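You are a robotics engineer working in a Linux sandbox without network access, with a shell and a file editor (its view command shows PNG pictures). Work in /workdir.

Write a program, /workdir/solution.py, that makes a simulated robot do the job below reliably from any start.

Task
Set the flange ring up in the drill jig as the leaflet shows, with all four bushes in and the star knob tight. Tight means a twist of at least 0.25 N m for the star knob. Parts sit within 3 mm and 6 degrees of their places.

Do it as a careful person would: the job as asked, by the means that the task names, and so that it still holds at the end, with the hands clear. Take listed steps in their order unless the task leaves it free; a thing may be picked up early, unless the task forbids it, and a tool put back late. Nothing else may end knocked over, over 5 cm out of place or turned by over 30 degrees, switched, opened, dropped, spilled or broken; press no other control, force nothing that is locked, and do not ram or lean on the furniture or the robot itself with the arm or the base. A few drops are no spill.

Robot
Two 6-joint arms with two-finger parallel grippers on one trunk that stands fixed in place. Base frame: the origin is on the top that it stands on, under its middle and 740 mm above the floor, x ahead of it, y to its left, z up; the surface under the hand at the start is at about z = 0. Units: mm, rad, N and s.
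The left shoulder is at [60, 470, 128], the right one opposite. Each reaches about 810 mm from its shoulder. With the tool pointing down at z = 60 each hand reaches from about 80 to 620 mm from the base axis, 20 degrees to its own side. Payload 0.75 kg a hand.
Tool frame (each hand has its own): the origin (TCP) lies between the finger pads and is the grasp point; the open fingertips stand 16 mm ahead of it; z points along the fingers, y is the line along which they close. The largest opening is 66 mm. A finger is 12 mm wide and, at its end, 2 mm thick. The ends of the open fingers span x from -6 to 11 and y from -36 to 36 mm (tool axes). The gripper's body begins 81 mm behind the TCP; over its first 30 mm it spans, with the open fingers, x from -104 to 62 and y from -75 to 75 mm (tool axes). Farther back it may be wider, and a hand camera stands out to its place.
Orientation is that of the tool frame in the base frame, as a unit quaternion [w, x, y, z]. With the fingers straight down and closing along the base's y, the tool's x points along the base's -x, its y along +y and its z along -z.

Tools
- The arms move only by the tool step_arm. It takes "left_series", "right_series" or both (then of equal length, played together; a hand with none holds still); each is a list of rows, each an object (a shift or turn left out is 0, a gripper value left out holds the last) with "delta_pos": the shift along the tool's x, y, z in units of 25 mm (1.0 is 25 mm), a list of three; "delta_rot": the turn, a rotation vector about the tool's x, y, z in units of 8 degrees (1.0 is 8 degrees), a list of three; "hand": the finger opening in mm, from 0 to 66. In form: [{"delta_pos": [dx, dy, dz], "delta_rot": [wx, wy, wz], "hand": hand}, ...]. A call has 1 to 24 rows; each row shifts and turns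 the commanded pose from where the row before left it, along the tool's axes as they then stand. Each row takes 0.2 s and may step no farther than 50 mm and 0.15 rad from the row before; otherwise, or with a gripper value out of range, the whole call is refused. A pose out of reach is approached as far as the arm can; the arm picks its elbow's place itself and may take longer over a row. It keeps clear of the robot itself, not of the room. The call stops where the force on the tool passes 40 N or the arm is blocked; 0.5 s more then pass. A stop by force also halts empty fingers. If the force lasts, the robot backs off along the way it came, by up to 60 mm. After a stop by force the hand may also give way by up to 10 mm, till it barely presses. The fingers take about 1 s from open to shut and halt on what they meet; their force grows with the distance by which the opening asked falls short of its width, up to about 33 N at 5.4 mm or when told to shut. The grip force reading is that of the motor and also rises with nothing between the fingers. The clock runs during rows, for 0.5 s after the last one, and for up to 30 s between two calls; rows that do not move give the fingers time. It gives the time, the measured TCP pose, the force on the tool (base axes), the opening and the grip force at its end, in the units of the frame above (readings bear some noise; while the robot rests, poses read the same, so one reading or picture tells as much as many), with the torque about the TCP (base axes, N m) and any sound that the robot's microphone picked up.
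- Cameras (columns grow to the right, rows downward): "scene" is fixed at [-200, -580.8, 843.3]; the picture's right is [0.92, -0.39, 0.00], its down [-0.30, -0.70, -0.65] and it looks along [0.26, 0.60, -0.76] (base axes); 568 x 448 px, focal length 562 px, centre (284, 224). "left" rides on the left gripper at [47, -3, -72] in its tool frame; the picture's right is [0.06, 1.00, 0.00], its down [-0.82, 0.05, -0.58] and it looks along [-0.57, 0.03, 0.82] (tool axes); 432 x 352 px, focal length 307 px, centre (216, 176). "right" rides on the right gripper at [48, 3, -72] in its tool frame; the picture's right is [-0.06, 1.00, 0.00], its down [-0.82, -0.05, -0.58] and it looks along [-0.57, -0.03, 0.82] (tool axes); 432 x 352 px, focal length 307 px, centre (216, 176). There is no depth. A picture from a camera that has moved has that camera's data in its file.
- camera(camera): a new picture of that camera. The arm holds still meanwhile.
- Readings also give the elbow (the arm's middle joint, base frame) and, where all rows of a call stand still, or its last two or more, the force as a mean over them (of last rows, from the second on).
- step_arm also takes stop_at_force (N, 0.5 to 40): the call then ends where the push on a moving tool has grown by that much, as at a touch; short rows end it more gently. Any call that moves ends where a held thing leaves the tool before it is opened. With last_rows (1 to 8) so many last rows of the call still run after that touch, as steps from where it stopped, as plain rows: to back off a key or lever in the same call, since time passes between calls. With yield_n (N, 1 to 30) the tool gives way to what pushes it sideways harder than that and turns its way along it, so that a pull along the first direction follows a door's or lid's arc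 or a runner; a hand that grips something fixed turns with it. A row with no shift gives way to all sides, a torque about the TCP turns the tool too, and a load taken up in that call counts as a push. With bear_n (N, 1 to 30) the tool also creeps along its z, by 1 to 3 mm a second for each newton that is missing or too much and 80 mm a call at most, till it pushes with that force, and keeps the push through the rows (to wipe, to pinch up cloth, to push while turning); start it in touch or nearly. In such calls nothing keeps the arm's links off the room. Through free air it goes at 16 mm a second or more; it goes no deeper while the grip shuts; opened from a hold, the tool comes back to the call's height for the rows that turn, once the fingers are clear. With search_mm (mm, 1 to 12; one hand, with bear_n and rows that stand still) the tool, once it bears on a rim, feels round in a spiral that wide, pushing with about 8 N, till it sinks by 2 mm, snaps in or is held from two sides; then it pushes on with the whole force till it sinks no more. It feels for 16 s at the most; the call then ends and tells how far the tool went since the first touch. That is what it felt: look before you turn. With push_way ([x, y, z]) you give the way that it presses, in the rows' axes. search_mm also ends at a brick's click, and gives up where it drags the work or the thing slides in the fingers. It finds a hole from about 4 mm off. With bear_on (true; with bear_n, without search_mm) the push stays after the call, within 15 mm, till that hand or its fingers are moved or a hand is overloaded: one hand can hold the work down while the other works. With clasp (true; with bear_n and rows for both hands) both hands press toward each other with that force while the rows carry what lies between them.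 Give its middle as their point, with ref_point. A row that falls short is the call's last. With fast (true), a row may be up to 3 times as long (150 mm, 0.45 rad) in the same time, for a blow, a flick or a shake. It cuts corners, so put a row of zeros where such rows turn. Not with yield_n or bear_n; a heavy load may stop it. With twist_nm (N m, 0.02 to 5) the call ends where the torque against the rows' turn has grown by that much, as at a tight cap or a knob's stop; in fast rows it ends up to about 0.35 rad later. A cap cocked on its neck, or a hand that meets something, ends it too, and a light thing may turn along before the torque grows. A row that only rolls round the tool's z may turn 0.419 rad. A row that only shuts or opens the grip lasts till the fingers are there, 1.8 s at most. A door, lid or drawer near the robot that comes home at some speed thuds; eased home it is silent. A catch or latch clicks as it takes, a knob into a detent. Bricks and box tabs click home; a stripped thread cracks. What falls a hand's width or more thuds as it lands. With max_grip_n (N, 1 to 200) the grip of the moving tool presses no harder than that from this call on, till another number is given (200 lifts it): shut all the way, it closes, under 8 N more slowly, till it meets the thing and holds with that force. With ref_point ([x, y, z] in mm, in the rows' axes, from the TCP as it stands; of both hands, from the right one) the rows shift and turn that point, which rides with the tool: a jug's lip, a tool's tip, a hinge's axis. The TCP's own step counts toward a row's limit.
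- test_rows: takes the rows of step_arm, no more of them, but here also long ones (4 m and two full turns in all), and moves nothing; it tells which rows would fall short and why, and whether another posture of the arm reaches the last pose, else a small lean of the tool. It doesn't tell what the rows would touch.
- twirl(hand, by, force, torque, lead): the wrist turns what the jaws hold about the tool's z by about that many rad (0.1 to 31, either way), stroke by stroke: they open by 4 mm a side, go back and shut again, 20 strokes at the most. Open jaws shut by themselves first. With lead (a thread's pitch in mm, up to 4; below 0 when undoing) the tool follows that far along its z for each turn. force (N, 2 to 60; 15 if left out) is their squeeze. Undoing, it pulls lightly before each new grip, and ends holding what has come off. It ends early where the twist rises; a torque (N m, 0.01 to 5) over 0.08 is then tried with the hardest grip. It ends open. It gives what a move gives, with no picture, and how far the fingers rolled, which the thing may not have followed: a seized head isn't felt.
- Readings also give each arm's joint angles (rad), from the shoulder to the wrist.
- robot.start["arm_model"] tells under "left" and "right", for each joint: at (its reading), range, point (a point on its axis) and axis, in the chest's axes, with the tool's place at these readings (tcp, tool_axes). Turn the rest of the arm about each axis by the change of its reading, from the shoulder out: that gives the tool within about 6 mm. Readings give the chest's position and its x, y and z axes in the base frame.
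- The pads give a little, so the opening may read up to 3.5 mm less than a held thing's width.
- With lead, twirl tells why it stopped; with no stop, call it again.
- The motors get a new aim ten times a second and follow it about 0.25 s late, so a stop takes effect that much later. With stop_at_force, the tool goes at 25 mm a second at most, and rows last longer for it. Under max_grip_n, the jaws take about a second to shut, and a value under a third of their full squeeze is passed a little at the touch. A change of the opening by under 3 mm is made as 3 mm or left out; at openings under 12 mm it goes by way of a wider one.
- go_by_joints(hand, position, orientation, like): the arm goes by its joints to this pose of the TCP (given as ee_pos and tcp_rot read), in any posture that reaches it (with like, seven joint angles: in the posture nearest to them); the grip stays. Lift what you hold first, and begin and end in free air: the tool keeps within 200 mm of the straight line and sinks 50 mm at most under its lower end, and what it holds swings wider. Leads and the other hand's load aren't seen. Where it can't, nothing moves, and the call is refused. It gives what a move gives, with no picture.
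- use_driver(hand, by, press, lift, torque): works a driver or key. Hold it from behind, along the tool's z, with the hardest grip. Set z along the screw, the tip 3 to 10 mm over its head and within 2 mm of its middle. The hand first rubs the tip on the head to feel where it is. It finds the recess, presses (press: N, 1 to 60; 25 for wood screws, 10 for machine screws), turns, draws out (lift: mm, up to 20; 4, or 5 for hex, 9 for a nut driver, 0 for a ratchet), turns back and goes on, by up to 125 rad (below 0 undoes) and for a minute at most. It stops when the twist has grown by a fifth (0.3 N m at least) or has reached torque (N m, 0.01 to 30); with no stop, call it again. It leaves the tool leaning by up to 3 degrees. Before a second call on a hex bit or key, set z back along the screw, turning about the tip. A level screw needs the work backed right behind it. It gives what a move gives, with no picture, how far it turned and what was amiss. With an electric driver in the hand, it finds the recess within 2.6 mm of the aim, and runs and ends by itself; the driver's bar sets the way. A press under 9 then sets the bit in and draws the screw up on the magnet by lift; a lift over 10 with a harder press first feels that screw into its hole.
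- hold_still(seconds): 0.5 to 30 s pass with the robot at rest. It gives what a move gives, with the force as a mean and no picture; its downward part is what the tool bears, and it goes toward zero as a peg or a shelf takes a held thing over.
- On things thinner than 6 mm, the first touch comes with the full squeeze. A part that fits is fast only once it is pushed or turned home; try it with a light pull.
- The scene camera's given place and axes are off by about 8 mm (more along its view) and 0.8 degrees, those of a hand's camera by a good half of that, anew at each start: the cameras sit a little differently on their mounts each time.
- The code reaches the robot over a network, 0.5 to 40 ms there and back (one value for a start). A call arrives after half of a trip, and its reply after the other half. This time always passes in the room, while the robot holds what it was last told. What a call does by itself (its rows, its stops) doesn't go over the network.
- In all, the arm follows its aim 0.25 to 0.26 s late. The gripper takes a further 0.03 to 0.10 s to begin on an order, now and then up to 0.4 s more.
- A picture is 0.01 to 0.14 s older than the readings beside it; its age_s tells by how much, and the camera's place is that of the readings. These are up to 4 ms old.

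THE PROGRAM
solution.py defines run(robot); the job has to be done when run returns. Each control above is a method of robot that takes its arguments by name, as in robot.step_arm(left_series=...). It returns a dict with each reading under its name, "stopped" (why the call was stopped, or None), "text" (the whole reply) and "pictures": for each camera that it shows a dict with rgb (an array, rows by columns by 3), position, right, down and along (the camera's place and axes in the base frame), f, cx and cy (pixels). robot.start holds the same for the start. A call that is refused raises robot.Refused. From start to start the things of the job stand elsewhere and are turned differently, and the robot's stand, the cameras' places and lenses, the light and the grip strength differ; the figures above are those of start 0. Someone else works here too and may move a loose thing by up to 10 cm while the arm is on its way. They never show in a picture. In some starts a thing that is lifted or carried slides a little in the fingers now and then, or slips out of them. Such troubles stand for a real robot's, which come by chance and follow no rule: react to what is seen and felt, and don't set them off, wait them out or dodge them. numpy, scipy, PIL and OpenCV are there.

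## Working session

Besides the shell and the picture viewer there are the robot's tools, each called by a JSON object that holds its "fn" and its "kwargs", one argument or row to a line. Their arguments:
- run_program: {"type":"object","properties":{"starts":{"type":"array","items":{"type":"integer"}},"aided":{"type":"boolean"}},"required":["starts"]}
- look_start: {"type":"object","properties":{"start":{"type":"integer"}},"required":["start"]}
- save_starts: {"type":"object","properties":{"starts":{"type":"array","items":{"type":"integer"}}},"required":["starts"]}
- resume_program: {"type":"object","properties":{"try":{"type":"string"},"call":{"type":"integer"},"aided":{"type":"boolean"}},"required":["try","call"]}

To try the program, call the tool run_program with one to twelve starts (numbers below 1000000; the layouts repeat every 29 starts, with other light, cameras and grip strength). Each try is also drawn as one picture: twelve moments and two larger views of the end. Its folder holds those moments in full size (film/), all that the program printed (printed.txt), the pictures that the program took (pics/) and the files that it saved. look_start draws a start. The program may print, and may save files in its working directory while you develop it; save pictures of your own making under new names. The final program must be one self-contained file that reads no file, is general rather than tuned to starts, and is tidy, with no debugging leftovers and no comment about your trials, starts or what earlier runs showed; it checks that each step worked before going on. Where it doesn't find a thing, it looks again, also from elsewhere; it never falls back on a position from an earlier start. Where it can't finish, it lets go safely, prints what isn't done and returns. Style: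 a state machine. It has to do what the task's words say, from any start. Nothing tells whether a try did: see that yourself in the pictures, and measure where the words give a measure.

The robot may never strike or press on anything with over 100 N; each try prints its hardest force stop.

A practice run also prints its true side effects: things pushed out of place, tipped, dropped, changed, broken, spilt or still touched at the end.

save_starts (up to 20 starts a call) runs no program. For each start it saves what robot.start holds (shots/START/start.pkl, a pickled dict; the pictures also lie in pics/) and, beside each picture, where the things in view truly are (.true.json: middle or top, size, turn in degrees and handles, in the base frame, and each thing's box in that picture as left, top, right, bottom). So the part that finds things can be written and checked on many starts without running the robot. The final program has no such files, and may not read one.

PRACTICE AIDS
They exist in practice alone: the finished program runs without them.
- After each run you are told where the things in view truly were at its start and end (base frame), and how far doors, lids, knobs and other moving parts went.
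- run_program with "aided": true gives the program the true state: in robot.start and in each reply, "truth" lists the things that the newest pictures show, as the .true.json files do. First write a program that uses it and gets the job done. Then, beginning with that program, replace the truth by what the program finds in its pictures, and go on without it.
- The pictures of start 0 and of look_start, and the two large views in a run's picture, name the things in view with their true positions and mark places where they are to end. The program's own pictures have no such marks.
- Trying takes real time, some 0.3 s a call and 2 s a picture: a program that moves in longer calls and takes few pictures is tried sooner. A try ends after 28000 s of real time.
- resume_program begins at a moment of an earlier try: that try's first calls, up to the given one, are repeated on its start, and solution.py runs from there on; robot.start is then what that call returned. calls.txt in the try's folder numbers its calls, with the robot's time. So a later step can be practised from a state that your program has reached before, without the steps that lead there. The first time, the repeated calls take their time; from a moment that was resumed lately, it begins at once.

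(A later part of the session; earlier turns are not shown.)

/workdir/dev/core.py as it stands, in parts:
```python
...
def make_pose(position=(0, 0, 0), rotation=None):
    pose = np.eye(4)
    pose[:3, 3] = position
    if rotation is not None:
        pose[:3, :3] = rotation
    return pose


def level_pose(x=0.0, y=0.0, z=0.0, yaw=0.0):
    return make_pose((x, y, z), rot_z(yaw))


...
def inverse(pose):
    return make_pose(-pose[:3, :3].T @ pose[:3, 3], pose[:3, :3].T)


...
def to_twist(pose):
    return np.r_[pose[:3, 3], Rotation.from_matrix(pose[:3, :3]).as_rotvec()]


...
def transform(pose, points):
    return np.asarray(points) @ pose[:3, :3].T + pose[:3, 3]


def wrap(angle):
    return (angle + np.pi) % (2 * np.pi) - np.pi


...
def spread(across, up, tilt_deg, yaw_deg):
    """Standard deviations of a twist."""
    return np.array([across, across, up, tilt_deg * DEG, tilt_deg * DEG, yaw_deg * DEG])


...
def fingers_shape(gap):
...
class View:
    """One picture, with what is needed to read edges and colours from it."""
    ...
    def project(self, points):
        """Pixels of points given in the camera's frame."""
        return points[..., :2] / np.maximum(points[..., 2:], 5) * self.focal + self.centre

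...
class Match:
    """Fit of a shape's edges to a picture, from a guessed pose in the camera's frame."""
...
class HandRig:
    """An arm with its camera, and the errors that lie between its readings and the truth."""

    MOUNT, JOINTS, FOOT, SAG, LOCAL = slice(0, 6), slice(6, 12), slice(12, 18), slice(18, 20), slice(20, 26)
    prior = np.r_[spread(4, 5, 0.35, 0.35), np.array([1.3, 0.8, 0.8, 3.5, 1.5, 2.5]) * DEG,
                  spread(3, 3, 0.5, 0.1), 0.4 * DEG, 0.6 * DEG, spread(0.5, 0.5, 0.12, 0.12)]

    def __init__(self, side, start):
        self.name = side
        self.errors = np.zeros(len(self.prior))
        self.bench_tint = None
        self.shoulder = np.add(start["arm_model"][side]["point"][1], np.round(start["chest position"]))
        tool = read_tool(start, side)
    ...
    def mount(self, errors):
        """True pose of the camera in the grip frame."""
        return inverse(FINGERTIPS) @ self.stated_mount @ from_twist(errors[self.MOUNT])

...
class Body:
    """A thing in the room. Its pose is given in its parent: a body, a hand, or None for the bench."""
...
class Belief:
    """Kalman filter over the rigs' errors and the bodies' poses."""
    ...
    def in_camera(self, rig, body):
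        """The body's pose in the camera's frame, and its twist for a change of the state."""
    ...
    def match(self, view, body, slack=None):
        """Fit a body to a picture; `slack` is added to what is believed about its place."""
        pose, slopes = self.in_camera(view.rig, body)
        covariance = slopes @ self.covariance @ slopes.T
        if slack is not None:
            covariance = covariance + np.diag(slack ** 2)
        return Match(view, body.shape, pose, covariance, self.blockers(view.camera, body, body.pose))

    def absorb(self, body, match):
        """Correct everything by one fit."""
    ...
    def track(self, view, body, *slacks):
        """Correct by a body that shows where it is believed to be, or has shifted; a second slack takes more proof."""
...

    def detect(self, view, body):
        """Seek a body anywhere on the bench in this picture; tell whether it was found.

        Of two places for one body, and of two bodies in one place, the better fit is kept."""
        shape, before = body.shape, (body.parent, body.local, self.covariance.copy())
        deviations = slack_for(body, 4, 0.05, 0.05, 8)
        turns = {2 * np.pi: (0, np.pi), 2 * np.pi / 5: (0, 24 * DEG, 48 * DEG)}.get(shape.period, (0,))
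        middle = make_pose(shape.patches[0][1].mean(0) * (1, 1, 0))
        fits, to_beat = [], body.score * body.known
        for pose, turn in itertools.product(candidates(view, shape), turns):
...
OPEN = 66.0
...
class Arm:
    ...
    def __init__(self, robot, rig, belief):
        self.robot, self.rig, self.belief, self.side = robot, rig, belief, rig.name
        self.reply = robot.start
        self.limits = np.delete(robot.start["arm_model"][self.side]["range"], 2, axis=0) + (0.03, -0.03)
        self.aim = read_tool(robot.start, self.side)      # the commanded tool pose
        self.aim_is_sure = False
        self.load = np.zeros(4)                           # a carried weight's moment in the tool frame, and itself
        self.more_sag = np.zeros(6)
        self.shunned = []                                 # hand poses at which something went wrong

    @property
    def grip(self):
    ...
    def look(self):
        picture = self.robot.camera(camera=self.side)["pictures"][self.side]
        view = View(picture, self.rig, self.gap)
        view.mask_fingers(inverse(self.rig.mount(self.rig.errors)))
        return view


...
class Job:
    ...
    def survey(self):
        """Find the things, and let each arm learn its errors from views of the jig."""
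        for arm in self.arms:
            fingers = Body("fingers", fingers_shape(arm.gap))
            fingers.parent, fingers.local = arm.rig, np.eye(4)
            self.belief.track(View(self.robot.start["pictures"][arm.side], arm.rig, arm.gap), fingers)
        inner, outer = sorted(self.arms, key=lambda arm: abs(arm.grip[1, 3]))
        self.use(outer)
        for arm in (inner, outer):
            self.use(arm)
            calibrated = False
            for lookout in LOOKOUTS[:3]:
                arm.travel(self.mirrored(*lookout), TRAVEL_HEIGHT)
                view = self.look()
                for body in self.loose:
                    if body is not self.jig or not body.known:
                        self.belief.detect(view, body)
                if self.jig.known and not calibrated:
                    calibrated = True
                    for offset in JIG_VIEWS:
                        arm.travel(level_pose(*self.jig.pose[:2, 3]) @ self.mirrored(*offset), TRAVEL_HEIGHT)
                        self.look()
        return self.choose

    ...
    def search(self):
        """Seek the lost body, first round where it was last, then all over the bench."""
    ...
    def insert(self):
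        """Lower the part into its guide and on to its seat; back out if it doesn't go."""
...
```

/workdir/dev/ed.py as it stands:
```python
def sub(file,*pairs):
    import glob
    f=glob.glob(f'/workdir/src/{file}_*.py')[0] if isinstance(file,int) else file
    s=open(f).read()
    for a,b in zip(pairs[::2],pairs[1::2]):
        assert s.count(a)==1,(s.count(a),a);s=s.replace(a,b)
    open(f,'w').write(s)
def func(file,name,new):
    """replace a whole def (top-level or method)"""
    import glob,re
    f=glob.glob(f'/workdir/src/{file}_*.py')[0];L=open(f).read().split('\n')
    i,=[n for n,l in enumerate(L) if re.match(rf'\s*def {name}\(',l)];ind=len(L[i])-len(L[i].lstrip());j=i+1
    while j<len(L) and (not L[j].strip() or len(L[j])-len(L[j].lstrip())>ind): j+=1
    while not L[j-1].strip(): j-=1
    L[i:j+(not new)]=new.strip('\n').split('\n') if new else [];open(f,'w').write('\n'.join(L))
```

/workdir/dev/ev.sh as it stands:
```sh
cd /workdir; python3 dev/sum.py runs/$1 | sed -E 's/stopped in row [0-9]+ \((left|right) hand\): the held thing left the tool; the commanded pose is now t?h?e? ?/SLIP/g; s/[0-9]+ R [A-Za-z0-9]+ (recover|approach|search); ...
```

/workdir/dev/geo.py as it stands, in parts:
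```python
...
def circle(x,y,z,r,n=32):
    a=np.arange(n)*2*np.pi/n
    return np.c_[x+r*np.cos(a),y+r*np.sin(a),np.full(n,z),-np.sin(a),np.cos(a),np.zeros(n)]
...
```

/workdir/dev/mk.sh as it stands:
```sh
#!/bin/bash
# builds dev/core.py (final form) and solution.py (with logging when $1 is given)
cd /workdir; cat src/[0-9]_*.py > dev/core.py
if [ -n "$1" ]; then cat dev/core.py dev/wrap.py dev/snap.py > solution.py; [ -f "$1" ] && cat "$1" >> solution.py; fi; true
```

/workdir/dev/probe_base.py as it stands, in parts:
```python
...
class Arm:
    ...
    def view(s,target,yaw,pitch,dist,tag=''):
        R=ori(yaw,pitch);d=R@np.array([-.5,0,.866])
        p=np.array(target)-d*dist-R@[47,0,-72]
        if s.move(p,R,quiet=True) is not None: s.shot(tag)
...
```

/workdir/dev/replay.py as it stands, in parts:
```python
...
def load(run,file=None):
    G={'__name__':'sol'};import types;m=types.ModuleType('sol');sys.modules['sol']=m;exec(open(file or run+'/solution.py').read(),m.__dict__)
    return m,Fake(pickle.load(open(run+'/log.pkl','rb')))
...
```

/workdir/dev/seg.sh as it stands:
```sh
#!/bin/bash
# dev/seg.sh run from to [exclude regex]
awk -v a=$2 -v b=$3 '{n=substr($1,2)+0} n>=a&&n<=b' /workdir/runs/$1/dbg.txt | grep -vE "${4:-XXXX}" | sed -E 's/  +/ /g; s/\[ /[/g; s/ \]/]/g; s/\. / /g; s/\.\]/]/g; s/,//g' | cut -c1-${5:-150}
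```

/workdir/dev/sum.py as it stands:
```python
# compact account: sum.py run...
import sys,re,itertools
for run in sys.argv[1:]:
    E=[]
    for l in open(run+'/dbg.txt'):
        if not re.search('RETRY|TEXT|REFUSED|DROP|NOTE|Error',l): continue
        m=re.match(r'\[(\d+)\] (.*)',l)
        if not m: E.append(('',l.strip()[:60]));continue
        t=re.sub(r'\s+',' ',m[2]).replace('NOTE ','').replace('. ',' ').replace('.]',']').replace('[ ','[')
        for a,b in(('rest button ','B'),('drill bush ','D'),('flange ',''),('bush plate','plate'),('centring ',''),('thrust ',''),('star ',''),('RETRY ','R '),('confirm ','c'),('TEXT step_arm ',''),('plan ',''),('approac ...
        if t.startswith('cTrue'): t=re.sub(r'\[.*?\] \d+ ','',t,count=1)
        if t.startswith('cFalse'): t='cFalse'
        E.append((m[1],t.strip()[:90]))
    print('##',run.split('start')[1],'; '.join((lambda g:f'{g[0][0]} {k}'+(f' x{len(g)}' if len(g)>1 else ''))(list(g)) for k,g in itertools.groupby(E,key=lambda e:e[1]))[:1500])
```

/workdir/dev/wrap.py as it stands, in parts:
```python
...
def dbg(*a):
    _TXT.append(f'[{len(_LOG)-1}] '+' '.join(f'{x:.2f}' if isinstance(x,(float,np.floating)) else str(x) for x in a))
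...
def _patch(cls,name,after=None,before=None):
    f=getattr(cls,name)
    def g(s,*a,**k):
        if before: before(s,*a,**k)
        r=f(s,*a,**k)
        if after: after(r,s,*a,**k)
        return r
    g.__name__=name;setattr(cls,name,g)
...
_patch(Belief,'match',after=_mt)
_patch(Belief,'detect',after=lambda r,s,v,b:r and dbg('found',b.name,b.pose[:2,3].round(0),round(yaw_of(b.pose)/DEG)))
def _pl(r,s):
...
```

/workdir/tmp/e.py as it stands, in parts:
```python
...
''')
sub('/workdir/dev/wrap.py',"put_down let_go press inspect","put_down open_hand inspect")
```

```bash
cd /workdir && export OMP_NUM_THREADS=1; dev/ev.sh 037_start50022; dev/seg.sh 037_start50022 84 104 "jig"; for s in 50013 40006 40008 40010 40011 40012; do dev/ev.sh 037_start$s; done
```

```text
## 50022 160 cTrue ring [185 338 0] 0; 269 coax 3.60; 271 coaxed 0.64; 327 SLIP; 359 cTrue D4 [82 -127 25] 90; 404 SLIP; 431 cTrue collar [175 -189 0] 1
[84] mv [137 98 21] miss [-0.2 0 0.8] [-0.1 -0.1 -0.1] F [0.7 -0.5 1.0] gap 14.70
[85] mv [137 98 17] miss [0 0.2 1.3] [0 -0 0] F [-0.8 0.2 9.7] gap 14.70
[85] == release | rest button 2 left t 163.80 tries 0
[87] fingers 24 24.50 0.10
[88] mv [137 98 64] miss [-1 -0.1 0.8] [-0.1 0.2 0.2] F [0.0 0.7 -1.9] gap 24.50
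[88] == verify | rest button 2 left t 167.90 tries 0
[89] m rest button 2 True s 0.68 q 0.58 sh 1.00 c 1.00 [0.1 0.3 0.2] [-0 -0.1 0]
[89] == plan | rest button 3 left t 167.90 tries 0
[91] plan left approach lean 0 roll 7 150 tilt 0 
[91] == approach | rest button 3 left t 167.90 tries 0
[92] mv [31 281 76] miss [1.4 -0.9 -1.1] [0.2 -0 -0.2] F [0.5 -0.5 1.4] gap 66.10
[93] m rest button 2 True s 0.98 q 0.67 sh 1.00 c 1.00 [0.1 -0.1 0.3] [-0 0.1 -0]
[93] m button stand True s 1.00 q 0.87 sh 1.00 c 1.00 [-0.1 0.1 0.1] [0 -0 -0]
[93] M button stand True s 1.00 q 0.87 sh 1.00 c 1.00 [-0.1 0.1 0.1] [0 -0 -0]
[93] m rest button 3 True s 0.84 q 0.68 sh 1.00 c 0.87 [-0.1 -0.1 -0] [-0 0 0]
[94] mv [30 261 36] miss [0.7 -0.8 0.2] [0.3 -0.2 0.2] F [1.4 -0.6 1.3] gap 28.00
[95] m button stand True s 1.00 q 0.87 sh 0.62 c 0.87 [0.6 -0.5 0.3] [0 0 -0]
[95] M button stand True s 1.00 q 0.87 sh 0.62 c 0.87 [0.7 -0.5 0.3] [0 0 -0]
[95] m rest button 3 True s 1.00 q 0.84 sh 1.00 c 1.00 [-0.1 0 -0] [-0 0 0]
[95] == pick | rest button 3 left t 176.40 tries 0
[96] mv [30 261 19] miss [-1.1 0.6 1.2] [-0.2 0.2 0.1] F [0.0 -0.7 1.9] gap 28.00
[97] mv [30 261 20] miss [0 0.3 -0.2] [0.2 -0 0.1] F [0.5 -1.0 1.4] gap 28.00
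[98] fingers 0 14.70 28.90
[99] mv [30 261 58] miss [-2.4 1.2 0.7] [-0.3 0.4 -0.6] F [0.1 0.0 -3.3] gap 14.70
[99] == carry | rest button 3 left t 182.80 tries 0
[100] m rest button 3 True s 1.00 q 0.84 sh 0.51 c 1.00 [-0.2 0.4 -0.4] [0 0.1 0]
[100] M rest button 3 True s 1.00 q 0.86 sh 0.51 c 1.00 [-0.4 0.4 -0.7] [0 0.3 0]
[100] M rest button 3 True s 1.00 q 0.86 sh 0.51 c 1.00 [-0.5 0.4 -0.8] [-0 0.5 0]
[103] mv [137 24 49] miss [-0 0.3 -1.2] [-0 -0.2 0.2] F [0.1 0.5 1.4] gap 14.70
[103] == align | rest button 3 left t 193.70 tries 0
[104] m rest button 2 False s 0.00 q 0.00 sh 0.21 c 0.60 [0 0 0] [0 0 0]
[104] m rest button 3 True s 1.00 q 0.77 sh 0.54 c 1.00 [-0.1 -0.1 -0] [-0 0.1 0]
[104] M rest button 3 True s 1.00 q 0.78 sh 0.54 c 1.00 [-0.2 -0.1 -0.2] [-0 0.3 0]
[104] M rest button 3 True s 1.00 q 0.79 sh 0.54 c 1.00 [-0.2 -0.1 -0.2] [-0.2 0.5 0]
## 50013 113 coax 5.30; 115 coaxed 0.99; 134 SLIP; 167 cTrue boss [-6 -98 30] 90; 193 coax 3.10; 195 coaxed 1.43; 245 SLIP; 245 R plate recover x2; 285 cTrue plate [47 129 0] 0; 363 coax 5.80; 366 coaxed 1.07; 396 coax 5.30; 400 coaxed -2.85; 444 SLIP; 470 cTrue collar [179 154 0] 1
## 40006 244 coax 4.90; 246 coaxed 0.12; 282 coax 3.20; 284 coaxed 1.92
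## 40008 265 SLIP; 294 cTrue D3 [275 186 17] 0; 309 SLIP; 338 cTrue D3 [275 186 17] 0
## 40010 211 cTrue plate [31 267 1] 0; 241 R D1 search
## 40011 126 SLIP; 152 cFalse; 168 cTrue boss [76 -105 1] 1
## 40012 61 coax 5.50; 63 coaxed 1.02; 90 coax 5.40; 92 coaxed -0.13; 210 R D1 search
```

```bash
cd /workdir && export OMP_NUM_THREADS=1; grep -h "m fingers" runs/0{2,3}*/dbg.txt | awk '{print $4,$6,$8,$12,$13,$14,$15,$16}' | sort -u | sort -k3 -n | awk 'NR<=14 || NR%25==0'; grep -n "def finger_corners" -A22 src/1_geometry.py; ls shots | wc -l; grep -n "class Shape" -B2 -A75 src/1_geometry.py
```

```text
True 0.64 0.52 0.02 [ 8.7 0.1 -10.2]
True 0.97 0.75 1.00 [ 1.6 0.7 -3.
True 0.97 0.79 1.00 [-3.9 3.4 -4.8] [-0.
True 0.98 0.80 1.00 [ 0.2 -2. -3.8]
True 1.00 0.81 1.00 [-1.4 -4.8 2.7] [0.4
True 0.96 0.84 1.00 [-1.4 -1.6 -2.7] [
True 0.98 0.84 1.00 [ 0.5 -4.1 1.4]
True 0.99 0.85 1.00 [ 0.4 -2.1 3.8]
True 0.99 0.85 1.00 [ 4. -0.2 -4.1]
True 1.00 0.86 1.00 [ 3.1 0.2 -0.1]
True 0.97 0.87 1.00 [ 0.1 -1.4 -1.1]
True 0.98 0.87 0.86 [0.7 3. 0.9] [-0.3
True 0.99 0.87 1.00 [ 2.9 -1. -0.4]
True 0.99 0.87 1.00 [-8.5 -5.8 3.8] [
True 1.00 0.89 1.00 [ 6.8 -5.1 -3.
True 1.00 0.92 1.00 [ 3.1 2.3 -2.3]
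True 1.00 0.94 0.87 [ 1.2 -0.4 -1.9]
True 1.00 0.95 0.85 [-1.3 0.7 -3.1] [
True 1.00 0.95 1.00 [-4.3 -1.6 2.6] [0.1
360:def finger_corners(gap, side):
361-    """Outline of a finger as the hand camera sees it, from between the fingertips."""
362-    inner = gap / 2
363-    corners = np.array([(-26.3, inner + 6, -60), (-4.8, inner, 0), (4.8, inner, 0),
364-                        (4.8, inner + 2.7, 0), (17.5, inner + 27.2, -60)])
365-    return corners * (1, side, 1)
366-
367-
368-def fingers_shape(gap):
369-    shape = Shape(0, 0)
370-    for side in (-1, 1):
371-        far_root, far_tip, near_tip, outer_tip, near_root = finger_corners(gap, side)
372-        for start, end in ((far_tip, (far_tip + far_root) / 2), (far_tip, near_tip),
373-                           (outer_tip, (3 * outer_tip + near_root) / 4)):
374-            samples = edge_samples(start, end, 0.8)[1:-1]
375-            shape.edges = np.r_[shape.edges, samples]
376-            inward = (-1.5, 0, 0) if start is outer_tip else (0, 1.5 * side, 0)
377-            shape.add_patch("finger", samples[::3, :3] + inward)
378-    return shape
379-
380-
29
114-
115-
116:class Shape:
117-    """How a part looks: its edges, the upright cylinders it is made of, its colours."""
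118-
119-    def __init__(self, radius, height, period=0.0, tilts_deg=(0,)):
120-        self.radius, self.height = radius, height
121-        self.period = period                      # turn after which it looks the same; 0 if round
122-        self.tilts = np.array(tilts_deg) * DEG    # in which it may come to lie after a fall
123-        self.edges = np.zeros((0, 7))
124-        self.walls, self.solids, self.slabs, self.holes, self.patches = [], [], [], [], []
125-
126-    def add_rim(self, radius, z, x=0.0, y=0.0, sure=True):
127-        count = int(14 * np.sqrt(radius))
128-        points = ring_points(radius, z, count, x, y)
129-        steps = (np.roll(points, -1, 0) - np.roll(points, 1, 0)) / 2
130-        self.edges = np.r_[self.edges, np.c_[points, steps, np.full(count, sure)]]
131-
132-    def add_outline(self, corners, z, sure=True):
133-        for start, end in zip(corners, np.roll(corners, -1, 0)):
134-            self.edges = np.r_[self.edges, edge_samples([*start, z], [*end, z], 3.5, sure)]
135-
136-    def add_slab(self, left, right, half_width, corner, z):
137-        inner = half_width - corner
138-        half = [(right, inner), (right - corner, half_width), (left + corner, half_width), (left, inner)]
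139-        self.add_outline(half + [(x, -y) for x, y in half[::-1]], z)
140-        self.slabs.append((((left + right) / 2, 0, 0), ((right - left) / 2, half_width, z)))
141-
142-    def add_post(self, radius, low, high, x=0.0, bore=0.0, wall=True):
143-        self.solids.append((x, radius, bore, low, high))
144-        if wall:
145-            self.walls.append((x, radius, low + 1, high - 1))
146-
147-    def add_patch(self, material, points):
148-        self.patches.append((material, np.array(points, float)))
149-
150-    @property
151-    def material(self):
152-        return self.patches[0][0]
153-
154-    @cached_property
155-    def core(self):
156-        """Points well inside the part, twelve for each cylinder."""
157-        return np.vstack([ring_points((radius + bore) / 2, z, 6, x) for x, radius, bore, low, high in self.solids
158-                          for z in (0.75 * low + 0.25 * high, 0.25 * low + 0.75 * high)])
159-
160-    def edges_from(self, eye):
161-        """All edges, with the cylinders' flanks as they show from this eye point."""
162-        edges = [self.edges]
163-        for x, radius, low, high in self.walls:
164-            distance = np.hypot(eye[0] - x, eye[1])
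165-            if distance > 1.2 * radius:
166-                for side in (-1, 1):
167-                    angle = np.arctan2(eye[1], eye[0] - x) + side * np.arccos(radius / distance)
168-                    foot = x + radius * np.cos(angle), radius * np.sin(angle)
169-                    edges.append(edge_samples([*foot, low], [*foot, high], 2.5, sure=False))
170-        return np.vstack(edges)
171-
172-    def hides(self, points, eye, margin):
173-        """Which points lie behind the part, if it were wider by the margin."""
174-        hidden = np.zeros(len(points), bool)
175-        ray = eye - points
176-        rise = np.where(abs(ray[:, 2]) < 1e-6, 1e-6, ray[:, 2])
177-        for x, radius, bore, low, high in self.solids:
178-            levels = np.array([[low + 0.3], [high - 0.3]])
179-            enter, leave = np.sort(np.clip((levels - points[:, 2]) / rise, 0, 1), axis=0)
180-            offset, run = points[:, :2] - (x, 0), ray[:, :2]
181-            nearest = np.clip(-(offset * run).sum(1) / ((run ** 2).sum(1) + 1e-9), enter, leave)
182-            near, first, last = (np.linalg.norm(offset + t[:, None] * run, axis=1)
183-                                 for t in (nearest, enter, leave))
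184-            hidden |= (leave > enter) & (near < radius + margin) & (np.maximum(first, last) > bore - margin)
185-        return hidden
186-
187-    def distance(self, points, widest=np.inf):
188-        """Rough distance of points from the part, or from its pieces up to a radius; below zero inside."""
189-        x, radius, bore, low, high = np.array(self.solids).T[..., None]
190-        out, z = np.hypot(points[:, 0] - x, points[:, 1]), points[:, 2]
191-        posts = np.max([out - radius, np.where(bore > 0, bore - out, -radius), z - high, low - z], axis=0)
```

```bash
cd /workdir && export OMP_NUM_THREADS=1; cat > dev/ff.py <<'E'
# draws the finger fit of a start: ff.py run side
import sys,pickle,numpy as np,cv2;sys.path.insert(0,'/workdir/dev')
from core import *
L=pickle.load(open(f'/workdir/runs/{sys.argv[1]}/log.pkl','rb'));st=L[0][2];side=sys.argv[2]
rig=HandRig(side,st);B=Belief([rig],[]);gap=st[side+'_finger_gap']
f=Body('f',fingers_shape(gap));f.parent,f.local=rig,np.eye(4)
pics=[st['pictures'][side]]+[e[2]['pictures'][side] for e in L if e[0]=='camera' and side in e[2]['pictures']][:5]
out=[]
for p in pics:
    v=View(p,rig,gap);m=B.match(v,f);print(round(m.support,2),round(m.quality,2),m.colours.round(2),to_twist(inverse(m.guess)@m.pose)[:3].round(1))
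    im=cv2.resize(np.asarray(p['rgb']).astype(np.uint8),None,fx=1,fy=1)
    for pose,c in((m.guess,(0,255,255)),(m.pose,(255,0,0))):
        for q in v.project(transform(pose,f.shape.edges[:,:3])): cv2.circle(im,tuple(int(round(x)) for x in q),1,c,-1)
    out.append(im)
cv2.imwrite('/workdir/tmp/a.png',np.vstack([np.hstack(out[:3]),np.hstack(out[3:])])[...,::-1])
E
python3 dev/ff.py 037_start40007 right
```

```text
0.64 0.52 [0.02 0.   0.7  0.91 0.97 0.86] [  8.7   0.1 -10.2]
0.55 0.41 [0.1  0.06 0.34 1.   1.   1.  ] [ 4.1  2.7 -6.1]
0.57 0.43 [0.31 0.58 0.27 1.   1.   1.  ] [ 5.2  1.9 -8.1]
0.56 0.45 [0.97 0.   0.66 0.22 0.   0.14] [ 5.6 -8.8 -3.7]
0.66 0.39 [0.26 0.12 0.12 1.   1.   1.  ] [0.9 5.3 0.5]
0.64 0.44 [0.51 1.   1.   0.75 0.67 0.69] [ 5.7  1.4 -9.1]
```

View /workdir/tmp/a.png

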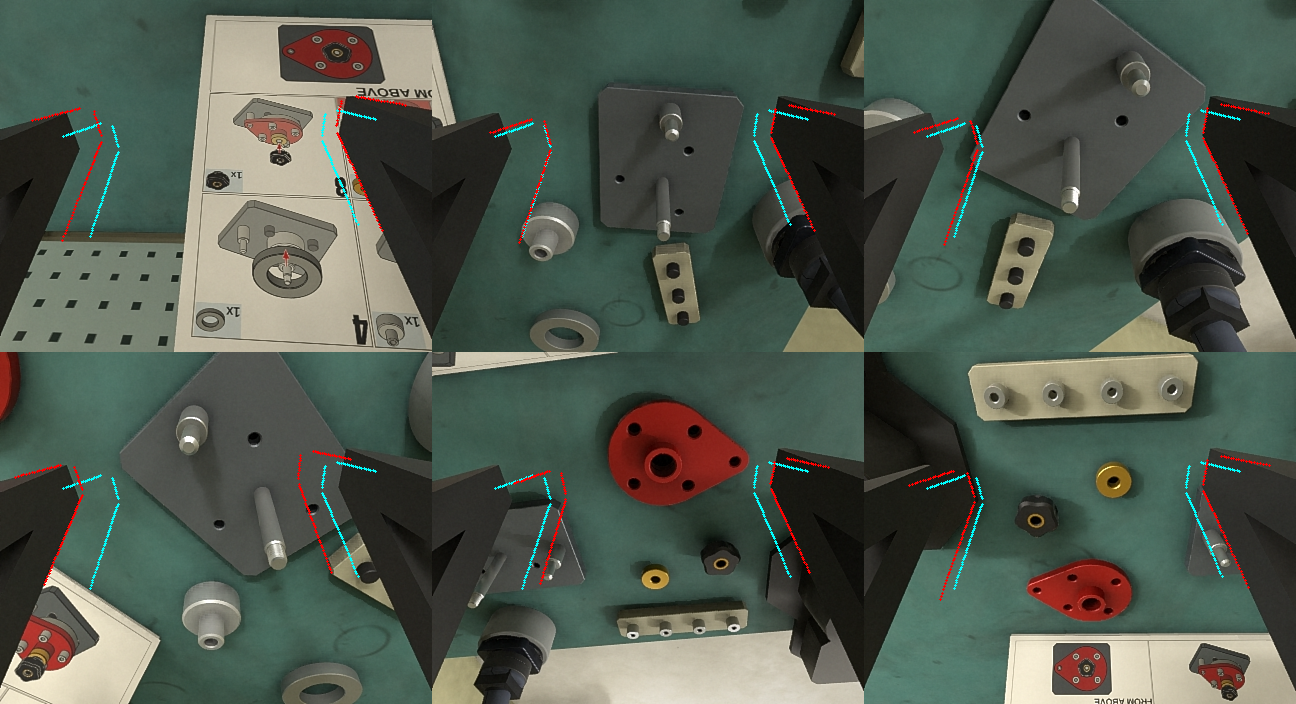

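```bash
cd /workdir && export OMP_NUM_THREADS=1; ls runs/034_start50022/pics | head -8; cat runs/034_start50022/pics/000_left.json; ls shots/3 shots/3/pics; cat > dev/fs.py <<'E'
# collects the start readings of all logged runs and shots
import glob,pickle,os,re
F='/workdir/tmp/starts.pkl';S=pickle.load(open(F,'rb')) if os.path.exists(F) else {}
for p in glob.glob('/workdir/shots/*/start.pkl'):
    n=int(p.split('/')[-2])
    if n not in S: S[n]=pickle.load(open(p,'rb'))
for p in sorted(glob.glob('/workdir/runs/*/log.pkl')):
    m=re.search(r'_start(\d+)/',p)
    if m and int(m[1]) not in S:
        try:
            st=pickle.load(open(p,'rb'))[0][2]
            if st['time_s']==0: S[int(m[1])]=st
        except Exception as e: print(p,e)
pickle.dump(S,open(F,'wb'));print(len(S))
E
python3 dev/fs.py
```

```text
000_left.json
000_left.png
000_right.json
000_right.png
000_scene.json
000_scene.png
010_right.json
010_right.png
{"position": [349.2, 467.6, 275.7], "right": [-0.0558, 0.9984, 0.0032], "down": [0.8227, 0.0442, 0.5668], "along": [0.5658, 0.0343, -0.8239], "f": 307.1, "cx": 216.0, "cy": 176.0, "age_s": 0.04}shots/3:
pics
start.pkl

shots/3/pics:
000_left.json
000_left.png
000_left.true.json
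000_right.json
000_right.png
000_right.true.json
000_scene.json
000_scene.png
000_scene.true.json
92
```

```bash
cd /workdir && export OMP_NUM_THREADS=1; cat > dev/fw.py <<'E'
import sys,pickle,numpy as np,time;sys.path.insert(0,'/workdir/dev')
from core import *
np.set_printoptions(precision=2,suppress=True,linewidth=200)
S=pickle.load(open('/workdir/tmp/starts.pkl','rb'));R=[];t=time.time()
for n,st in S.items():
  for side in('left','right'):
    rig=HandRig(side,st);B=Belief([rig],[]);gap=st[side+'_finger_gap']
    f=Body('f',fingers_shape(gap));f.parent,f.local=rig,np.eye(4)
    v=View(st['pictures'][side],rig,gap);pose,sl=B.in_camera(rig,f);C=sl@B.covariance@sl.T
    ms=[Match(v,f.shape,level_pose(z=d)@pose,C,[]) for d in(-24,-12,0,12,24)];m=max(ms,key=lambda m:m.quality)
    R.append([n,side=='left',m.support,m.quality,m.colours.mean(),*(m.pose-pose)[:3,3],st['pictures'][side]['f'],*[x.quality for x in ms]])
R=np.array(R);print('time',(time.time()-t)/len(R),len(R));print('mean',R[:,5:8].mean(0),'std',R[:,5:8].std(0),'min',R[:,2:9].min(0),'max',R[:,2:9].max(0))
print(R[np.argsort(R[:,3])[:6]]);print(R[np.argsort(-abs(R[:,7]))[:8]]);print(R[np.argsort(-abs(R[:,5:7]).max(1))[:5]])
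E
python3 dev/fw.py
```

```text
time 0.15352433531180673 184
mean [-0.15 -0.44 -0.37] std [2.82 2.78 5.42] min [  0.96   0.76   0.65  -8.36  -8.62 -21.7  307.1 ] max [  1.     0.96   1.     8.71   7.17  13.14 307.1 ]
[[  11.      1.      0.97    0.76    0.78    0.79    0.43   -3.42  307.1     0.76    0.76    0.75    0.75    0.44]
 [3045.      1.      0.97    0.79    0.96    3.15    6.1    -1.61  307.1     0.55    0.79    0.79    0.79    0.44]
 [3019.      1.      0.98    0.8     0.96   -2.01    1.9    -3.32  307.1     0.8     0.8     0.8     0.8     0.46]
 [3021.      1.      1.      0.81    0.83   -4.85   -0.68    2.84  307.1     0.63    0.81    0.81    0.81    0.52]
 [3016.      1.      0.98    0.84    1.     -4.07   -1.41    0.7   307.1     0.84    0.84    0.84    0.84    0.51]
 [2001.      0.      0.96    0.84    0.98   -1.54    2.8    -1.37  307.1     0.84    0.84    0.84    0.84    0.45]]
[[40007.       0.       1.       0.86     0.9     -3.36     1.63   -21.7    307.1      0.86     0.86     0.52     0.42     0.38]
 [ 1031.       1.       1.       0.88     0.95    -0.95     1.36   -16.42   307.1      0.88     0.88     0.88     0.44     0.38]
 [ 1043.       1.       1.       0.93     1.      -4.99    -0.18    13.14   307.1      0.76     0.76     0.93     0.93     0.93]
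 [    2.       0.       1.       0.89     0.96    -3.12    -4.76   -12.89   307.1      0.89     0.89     0.89     0.4      0.42]
 [ 3073.       1.       1.       0.94     1.       0.03    -0.37   -12.03   307.1      0.94     0.94     0.94     0.46     0.43]
 [50022.       1.       0.99     0.91     0.98     0.98     4.      11.07   307.1      0.47     0.62     0.91     0.91     0.91]
 [ 1097.       0.       1.       0.92     0.95    -3.21    -1.68   -10.72   307.1      0.92     0.92     0.92     0.41     0.39]
 [   18.       0.       1.       0.89     0.99     3.04    -1.32   -10.68   307.1      0.89     0.89     0.89     0.46     0.42]]
[[3031.      0.      1.      0.9     0.95    8.71    0.     -1.65  307.1     0.9     0.9     0.9     0.9     0.48]
 [2001.      1.      0.99    0.9     1.      2.54   -8.62    0.94  307.1     0.65    0.9     0.9     0.9     0.51]
 [3027.      0.      0.99    0.9     0.97   -8.36   -0.3    -0.    307.1     0.58    0.9     0.9     0.9     0.6 ]
 [1041.      1.      1.      0.91    0.98    1.68   -8.26   -3.38  307.1     0.68    0.91    0.91    0.46    0.4 ]
 [   3.      1.      1.      0.88    0.98    1.62   -7.69    6.08  307.1     0.68    0.68    0.88    0.88    0.53]]
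```

```bash
cd /workdir && export OMP_NUM_THREADS=1; python3 - <<'E'
import sys;sys.path.insert(0,'dev')
from ed import *
sub(3,'''    def detect(self, view, body):
''','''    def fit_mount(self, view):
        """Learn from the open fingers how the camera sits on its mount; tell whether both showed clearly."""
        fingers = Body("fingers", fingers_shape(view.gap))
        fingers.parent, fingers.local = view.rig, np.eye(4)
        pose, slopes = self.in_camera(view.rig, fingers)
        matches = [Match(view, fingers.shape, make_pose(shift) @ pose, slopes @ self.covariance @ slopes.T, [])
                   for shift in itertools.product((-10, 0, 10), (-10, 0, 10), (-26, -13, 0, 16))]
        match = max(matches, key=lambda match: match.quality * match.share)
        clear = match.support * match.share > 0.85
        if clear:
            self.absorb(fingers, match)
        return clear

    def detect(self, view, body):
''','spread(4, 5, 0.35, 0.35)','spread(4, 7, 0.35, 0.35)')
sub(4,'''        self.shunned = []                                 # hand poses at which something went wrong
''','''        self.shunned = []                                 # hand poses at which something went wrong
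        self.mount_known = belief.fit_mount(View(robot.start["pictures"][self.side], rig, self.gap))
''','''        view = View(picture, self.rig, self.gap)
        view.mask''','''        view = View(picture, self.rig, self.gap)
        if not self.mount_known and self.gap > OPEN - 3:
            self.mount_known = self.belief.fit_mount(view)
        view.mask''')
sub(5,'''        for arm in self.arms:
            fingers = Body("fingers", fingers_shape(arm.gap))
            fingers.parent, fingers.local = arm.rig, np.eye(4)
            self.belief.track(View(self.robot.start["pictures"][arm.side], arm.rig, arm.gap), fingers)
''','')
sub('/workdir/dev/wrap.py',"_patch(Belief,'detect'","_patch(Belief,'fit_mount',after=lambda r,s,v:dbg('mount',v.rig.name,r,v.rig.errors[:3].round(1)))\n_patch(Belief,'detect'")
E
dev/mk.sh log; cat > dev/fw2.py <<'E'
# the mount fit on the start picture, against the same on the first lookout pictures
import sys,pickle,numpy as np,time,glob;sys.path.insert(0,'/workdir/dev')
from core import *
np.set_printoptions(precision=2,suppress=True,linewidth=200)
def fit(st,side,p):
    rig=HandRig(side,st);B=Belief([rig],[]);ok=B.fit_mount(View(p,rig,st[side+'_finger_gap']));return ok,inverse(rig.mount(rig.errors))[:3,3]-inverse(rig.mount(0*rig.errors))[:3,3]
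if sys.argv[1]=='all':
    S=pickle.load(open('/workdir/tmp/starts.pkl','rb'));t=time.time()
    R=np.array([np.r_[(n,*fit(st,side,st['pictures'][side]))] for n,st in S.items() for side in('left','right')])
    print((time.time()-t)/len(R),len(R),'ok',R[:,1].mean(),R[:,2:].std(0),R[:,2:].min(0),R[:,2:].max(0));print(R[R[:,1]==0])
else:
  for run in sys.argv[1:]:
    L=pickle.load(open(run+'/log.pkl','rb'));st=L[0][2]
    for side in('left','right'):
        ok,e=fit(st,side,st['pictures'][side]);F=[fit(st,side,p) for p in [e[2]['pictures'][side] for e in L if e[0]=='camera' and side in e[2]['pictures']][:5]]
        print(run[-5:],side,ok,e.round(1),' '.join(f'{abs(x-e).max():.1f}' if o else '-' for o,x in F))
E
(python3 dev/fw2.py all > tmp/fw_all.txt &) ; python3 dev/fw2.py runs/037_*; sleep 150; cat tmp/fw_all.txt; cat dev/hyb.py dev/s1.py
```

```text
40005 left True [-0.9 -0.7  7.7] 0.0 0.1 0.0 0.0 0.0
40005 right True [2.9 0.8 0.8] 0.1 0.1 0.0 0.1 0.1
40006 left True [-1.5  6.1 -1.9] 0.1 0.1 0.1 0.1 0.2
40006 right True [ 2.7  0.5 -5.6] 0.0 0.1 0.0 0.1 0.1
40007 left True [ 0.4 -2.5 -1.8] 0.1 0.0 0.0 0.1 0.0
40007 right True [ -3.4   1.6 -21.7] 0.0 0.0 0.0 0.1 0.1
40008 left True [-2.1  1.1 -4.9] 0.1 0.1 0.1 0.1 0.1
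40008 right True [ 0.9  2.6 -9.1] 0.0 0.0 0.0 0.0 0.1
40009 left True [-1.4  0.4 -1. ] 0.1 0.1 0.1 0.1 0.2
40009 right True [  1.    0.1 -10.6] 0.0 0.0 0.0 0.0 0.1
40010 left True [ 0.6  2.9 -1.8] 0.1 0.1 0.1 0.1 0.1
40010 right True [-5.   1.5 -9. ] 0.1 0.1 0.0 0.1 0.1
40011 left True [1.7 0.4 8.2] 0.1 0.1 0.1 0.1 0.1
40011 right True [ 1.3  2.1 -0.7] 0.1 0.2 0.1 0.1 0.1
40012 left True [-2.8  0.4 -0.4] 0.1 0.1 0.1 0.0 0.0
40012 right True [-2.   1.5  1.2] 0.1 0.2 0.0 0.1 0.3
50013 left True [-2.3 -2.5  3.9] 0.1 0.1 0.1 0.1 0.1
50013 right True [ 3.4 -1.8  5.9] 0.2 0.4 0.1 0.2 0.3
50022 left True [ 1.   4.  11.1] 0.1 0.1 0.1 0.1 0.1
50022 right True [5.9 0.1 5.6] 0.1 0.1 0.1 0.0 0.1
1.1709278899690378 184 ok 1.0 [2.82 2.78 5.42] [ -8.36  -8.62 -21.7 ] [ 8.71  7.16 13.12]
[]
# python3 dev/hyb.py runs/NNN_startS call Class.method ... : solution.py = that run's program with these methods from src, replayed up to the call
import sys,re,textwrap,ast
run,call=sys.argv[1],int(sys.argv[2]);core=open('/workdir/dev/core.py').read();tree=ast.parse(core)
out=open(f'/workdir/{run}/solution.py').read()+'\n'
for name in sys.argv[3:]:
    c,m=name.split('.');node=[f for k in tree.body if getattr(k,'name','')==c for f in k.body if getattr(f,'name','')==m][0]
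    out+=ast.unparse(node)+f'\n{c}.{m}={m}\n'
    if c=='Job': out+=f"_patch(Job,'{m}',before=lambda s,*a,**k:dbg('== {m}'))\n"
out+=f'''
class _Hyb:
    def __init__(s,r): s.L=_pickle.load(open('/workdir/{run}/log.pkl','rb'));s.i=0;s.r=r;s.start=s.L[0][2];s.Refused=r.Refused
    def __getattr__(s,n):
        def g(**k):
            s.i+=1
            if s.i>{call}+int(_os.environ.get('MORE',60)): raise KeyboardInterrupt('enough')
            if s.i>{call}: return getattr(s.r,n)(**k)
            assert s.L[s.i][0]==n,s.i
            if isinstance(s.L[s.i][2],str): raise s.Refused(s.L[s.i][2])
            return s.L[s.i][2]
        return g
_run2=run
def run(robot): _run2(_Hyb(robot))
'''
open('/workdir/solution.py','w').write(out)
# offline test of settle on recorded confirm views: s1.py run...
import sys,pickle,glob,time,types;sys.path.insert(0,'/workdir/dev')
from core import *
np.set_printoptions(precision=0,suppress=True,linewidth=200)
def groups(run,kind):
    L=pickle.load(open(run+'/log.pkl','rb'));S=[s for s in pickle.load(open(run+'/snap.pkl','rb')) if s['kind']==kind]
    job=Job(types.SimpleNamespace(start=L[0][2]))
    for g,ss in itertools.groupby(sorted(S,key=lambda s:s['group'][0]),key=lambda s:s['group'][0]):
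        ss=list(ss);views=[];T=[]
        for b in job.belief.bodies:
            b.parent=None;b.local=ss[0]['bodies'].get(b.name)
            if b.name==ss[0]['name']: body=b;b.local=None
        for s in ss:
            r=L[s['i']][2];(side,p),=r['pictures'].items();rig=job.arms[side=='right'].rig;rig.bench_tint=s['tint']
            v=View(p,rig,66);v.camera=s['camera'];v.usable=np.unpackbits(s['usable']).reshape(v.usable.shape);v.i=s['i'];v.tint;views.append(v)
            v.truth=[t for t in r['truth'] if t['name']==body.name.rstrip('1234 ') and not any(o.name[:9]==body.name[:9] and np.linalg.norm(o.pose[:3,3]-t['centre'])<13 for o in job.belief.others(body))];T+=v.truth
        yield job,body,views,ss[0]['group'][1:],T
def show(p,shape): 
    return f"{transform(p,(0,0,(shape.height-shape.depth(0))/2))} t{tilt_of(p)/DEG:.0f} h{np.arctan2(p[1,2],p[0,2])/DEG:.0f}".replace('. ',' ').replace('.]',']').replace('  ',' ')
if __name__=='__main__':
  F=[];f=Belief.fit_to_views
  LO=[]
  def g(*a): r=f(*a);(LO if a[-1][2]>1 else F).append(r);return r
  Belief.fit_to_views=g
  for run in sys.argv[1:]:
    for job,body,views,(pose,),T in groups(run,'confirm'):
        F.clear();LO.clear();t0=time.time();ok=job.belief.settle(views,body,pose);F.append(max(LO,key=lambda f:f[0]))
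        t=min(T,key=lambda t:np.linalg.norm(t['centre']-pose[:3,3]),default=None)
        near=t and np.linalg.norm(t['centre'][:2]-pose[:2,3])<25
        B=sorted(F[:-1],key=lambda f:-f[0]);alt=next((b for b in B if b[1][:3,2]@B[0][1][:3,2]<.8),B[-1])
        print(run.split('start')[1],views[0].i,body.name[-8:],len(views),ok,'T',near and f"{np.array(t['centre'],int)} t{t['tilt']}",f'| {B[0][0]:.2f}',f'r{job.belief.room_for(body,B[0][1]):.0f}',ok and f'=t{tilt_of(body.pose)/DEG:.0f}',show(B[0][1],body.shape),f'| alt {alt[0]:.2f} t{tilt_of(alt[1])/DEG:.0f} | loose {F[-1][0]:.2f} t{tilt_of(F[-1][1])/DEG:.0f} {time.time()-t0:.0f}s')
```

```bash
cd /workdir && export OMP_NUM_THREADS=1; grep -l "confirm False" runs/03[1567]_*/dbg.txt | xargs -n1 dirname > tmp/l.txt; cat tmp/l.txt | tr '\n' ' '; echo; grep -h "NOTE confirm" runs/03[1567]_*/dbg.txt | awk '{print $4}' | sort | uniq -c; cat tmp/l.txt | xargs -P2 -n1 timeout 500 python3 dev/s1.py > tmp/s1.txt; grep " False " tmp/s1.txt | cut -c1-170
```

```text
runs/031_start3019 runs/031_start3033 runs/031_start3037 runs/031_start3043 runs/031_start3061 runs/035_start50013 runs/036_start3019 runs/037_start40007 runs/037_start40011 
     40 False
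    174 True
3033 271 ing boss 3 False T [  25 -124   25] t0 | 0.24 r8 False [ 29 -124  25] t0 h-119 | alt 0.18 t125 | loose 0.24 t0 2s
3019 72 button 1 3 False T False | 0.25 r1 False [ 136 -189  32] t70 h121 | alt 0.25 t90 | loose 0.12 t73 4s
3019 205 button 2 3 False T False | 0.23 r5 False [ 136 -184  36] t70 h-113 | alt 0.23 t40 | loose 0.21 t94 3s
3037 141 button 2 3 False T False | 0.13 r-2 False [310 36 15] t40 h52 | alt 0.13 t40 | loose 0.09 t51 4s
3061 209 button 2 3 False T False | 0.20 r1 False [ 114 -298  32] t70 h99 | alt 0.17 t0 | loose 0.04 t91 3s
3043 208 button 3 3 False T False | 0.21 r-5 False [284 75 11] t40 h-16 | alt 0.20 t125 | loose 0.11 t86 4s
3043 234 button 3 3 False T False | 0.27 r9 False [  5 -139  58] t40 h-37 | alt 0.26 t90 | loose 0.18 t3 4s
3043 248 button 3 3 False T False | 0.24 r5 False [211 298 41] t125 h129 | alt 0.24 t70 | loose 0.44 t21 3s
3043 280 button 3 3 False T False | 0.28 r4 False [  4 -138  54] t70 h104 | alt 0.27 t40 | loose 0.38 t29 3s
50013 530 l bush 2 3 False T False | 0.45 r-2 False [175 -91 59] t1 h-151 | alt 0.23 t40 | loose 0.49 t6 7s
50013 545 l bush 2 3 False T [114 -88  57] t0 | 0.32 r4 False [119 -90 69] t180 h51 | alt 0.32 t1 | loose 0.32 t3 5s
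50013 570 l bush 2 1 False T False | 0.11 r4 False [-120 -106  9] t90 h-26 | alt 0.11 t40 | loose 0.09 t70 1s
50013 575 l bush 2 3 False T False | 0.41 r-2 False [176 -34 58] t0 h174 | alt 0.27 t179 | loose 0.41 t2 4s
50013 595 l bush 2 2 False T False | 0.19 r5 False [-110 -308  14] t125 h97 | alt 0.17 t71 | loose 0.17 t142 1s
50013 612 l bush 2 1 False T False | 0.21 r5 False [-127 103  9] t90 h179 | alt 0.15 t125 | loose 0.20 t71 1s
50013 619 l bush 2 1 False T False | 0.17 r6 False [-126 101  14] t125 h-4 | alt 0.15 t70 | loose 0.16 t112 1s
50013 628 l bush 2 1 False T False | 0.15 r4 False [ 21 -42 10] t70 h-125 | alt 0.13 t125 | loose 0.06 t90 2s
50013 634 l bush 2 3 False T False | 0.17 r-4 False [154 18 32] t125 h128 | alt 0.16 t40 | loose 0.12 t27 8s
3019 72 button 1 3 False T False | 0.25 r2 False [ 142 -184  33] t70 h62 | alt 0.24 t90 | loose 0.25 t95 5s
3019 158 button 2 3 False T False | 0.25 r5 False [ 137 -187  41] t125 h46 | alt 0.24 t70 | loose 0.22 t119 5s
40011 144 ing boss 3 False T False | 0.07 r9 False [ 105 -102  24] t124 h-119 | alt 0.05 t91 | loose 0.06 t81 3s
40007 417 l bush 2 3 False T [ -19 -266   25] t90 | 0.28 r4 False [ -21 -276  27] t89 h-16 | alt 0.24 t1 | loose 0.40 t92 3s
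40007 439 l bush 2 3 False T False | 0.14 r6 False [ 344 -230  12] t69 h-167 | alt 0.13 t125 | loose 0.17 t123 2s
40007 454 l bush 2 3 False T False | 0.12 r1 False [ -33 -268  15] t125 h-178 | alt 0.09 t70 | loose 0.11 t121 3s
40007 470 l bush 2 3 False T False | 0.19 r3 False [ 347 -193  8] t91 h85 | alt 0.15 t70 | loose 0.15 t25 2s
40007 486 l bush 2 3 False T False | 0.16 r-5 False [ 155 -130  25] t90 h-8 | alt 0.16 t125 | loose 0.07 t95 7s
40007 499 l bush 2 3 False T False | 0.18 r7 False [ 345 -377  11] t89 h90 | alt 0.17 t125 | loose 0.17 t97 2s
40007 514 l bush 2 3 False T False | 0.11 r3 False [ -37 -278  16] t125 h-125 | alt 0.06 t40 | loose 0.20 t116 3s
40007 532 l bush 2 2 False T False | 0.21 r4 False [ 347 -293  12] t40 h88 | alt 0.19 t180 | loose 0.15 t50 2s
40007 545 l bush 2 3 False T False | 0.28 r-2 False [ -9 -186  28] t178 h-89 | alt 0.26 t1 | loose 0.46 t2 7s
40007 564 l bush 2 3 False T False | 0.44 r-1 False [ -11 -234  19] t1 h96 | alt 0.23 t40 | loose 0.22 t2 6s
40007 582 l bush 2 3 False T False | 0.23 r8 False [ 346 -247  17] t40 h-3 | alt 0.21 t125 | loose 0.20 t99 2s
40007 601 l bush 2 3 False T False | 0.35 r-1 False [ -11 -186  16] t0 h-9 | alt 0.33 t179 | loose 0.21 t154 6s
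40007 619 l bush 2 3 False T False | 0.24 r-8 False [ -26 -272  11] t40 h49 | alt 0.24 t125 | loose 0.22 t133 6s
40007 637 l bush 2 3 False T False | 0.13 r4 False [ 355 -114  13] t40 h8 | alt 0.13 t124 | loose 0.13 t89 3s
40007 653 l bush 2 3 False T False | 0.09 r4 False [ 107 -309  43] t126 h161 | alt 0.07 t125 | loose 0.07 t136 5s
40007 671 l bush 2 2 False T False | 0.14 r5 False [ 350 -327  13] t40 h103 | alt 0.13 t125 | loose 0.12 t137 2s
```

```bash
cd /workdir && cat dev/x8.py; ls dev
```

```text
# survey replay: x8.py runs...
import sys,pickle,types,time;sys.path.insert(0,'dev')
from core import *
LAY=pickle.load(open('tmp/layouts.pkl','rb'))
ev=[];d0=Belief.detect
def det(s,v,b):
    old=b.pose[:2,3] if b.known else None;sc=b.score;K=[o for o in s.bodies if o.known and o.parent is None];r=d0(s,v,b)
    if r and old is not None and np.linalg.norm(b.pose[:2,3]-old)>20: ev.append(f'{b.name} {old.round()}{sc:.2f}->{b.pose[:2,3].round()}{b.score:.2f}')
    if b.score!=sc and not r: ev.append(f'{b.name} rejected {b.score:.2f}')
    ev.extend(f'{o.name} {o.score:.2f} ousted by {b.name} {b.score:.2f}' for o in K if not o.known)
    return r
Belief.detect=det
for run in sys.argv[1:]:
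    L=pickle.load(open(run+'/log.pkl','rb'));ev.clear();t0=time.time()
    cams=[i for i,e in enumerate(L) if e[0]=='camera']
    job=Job(types.SimpleNamespace(start=L[0][2]))
    def look(s):
        i=cams.pop(0);r=next(L[j][2] for j in range(i,0,-1) if L[j][0]=='step_arm');s.take_reply(r)
        v=View(L[i][2]['pictures'][s.side],s.rig,s.gap);v.mask_fingers(inverse(s.rig.mount(s.rig.errors)));return v
    Arm.look=look;Arm.travel=lambda *a:0
    try: job.survey()
    except (KeyError,IndexError): print(run,'skip');continue
    T={}
    for e in L[:40]:
        for t in (e[2].get('truth') or []) if not isinstance(e[2],str) else []: T.setdefault(t['name'],t)
    E=[(np.linalg.norm(transform(b.pose,({'jig base':13,'bush plate':16}.get(b.name,0),0,0))[:2]-T[b.name]['centre'][:2]) if b.known else 999,b.name) for b in job.loose if b.name in T]
    print(run[5:].replace('start',''),'%.0f %s'%max(E) if E and max(E)[0]>20 else '','%.2f'%min(b.score for b in job.loose),*ev,flush=True)
c1.py
core.py
ed.py
ev.sh
ff.py
fs.py
fw.py
fw2.py
g1.py
g2.py
g3.py
g4.py
g5.py
g6.py
geo.py
h1.py
hyb.py
j1.py
j2.py
j3.py
j4.py
k1.py
k2.py
k3.py
k4.py
k5.py
mk.sh
mk3.sh
mock.py
mont.py
p_drop.py
p_geo.py
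p_give.py
p_knob.py
p_lean.py
p_stats.py
pics.py
probe_base.py
r1.py
r2.py
r3.py
replay.py
replay2.py
resnap.py
s1.py
s1all.sh
s2.py
s3.sh
s4.py
seg.sh
sep.py
sep2.py
snap.py
sum.py
sum.sh
t1.py
t2.py
t3.py
t4.py
t5.py
t6.py
tj.py
tr.py
u.py
u0.py
u1.py
u2.py
u3.py
u4.py
u5.py
u6.py
uc.py
up.py
ut.py
uz.py
v1.py
v2.py
v3.py
w1.py
w2.py
w3.py
wrap.py
x1.py
x2.py
x3.py
x4.py
x5.py
x6.py
x7.py
x8.py
```

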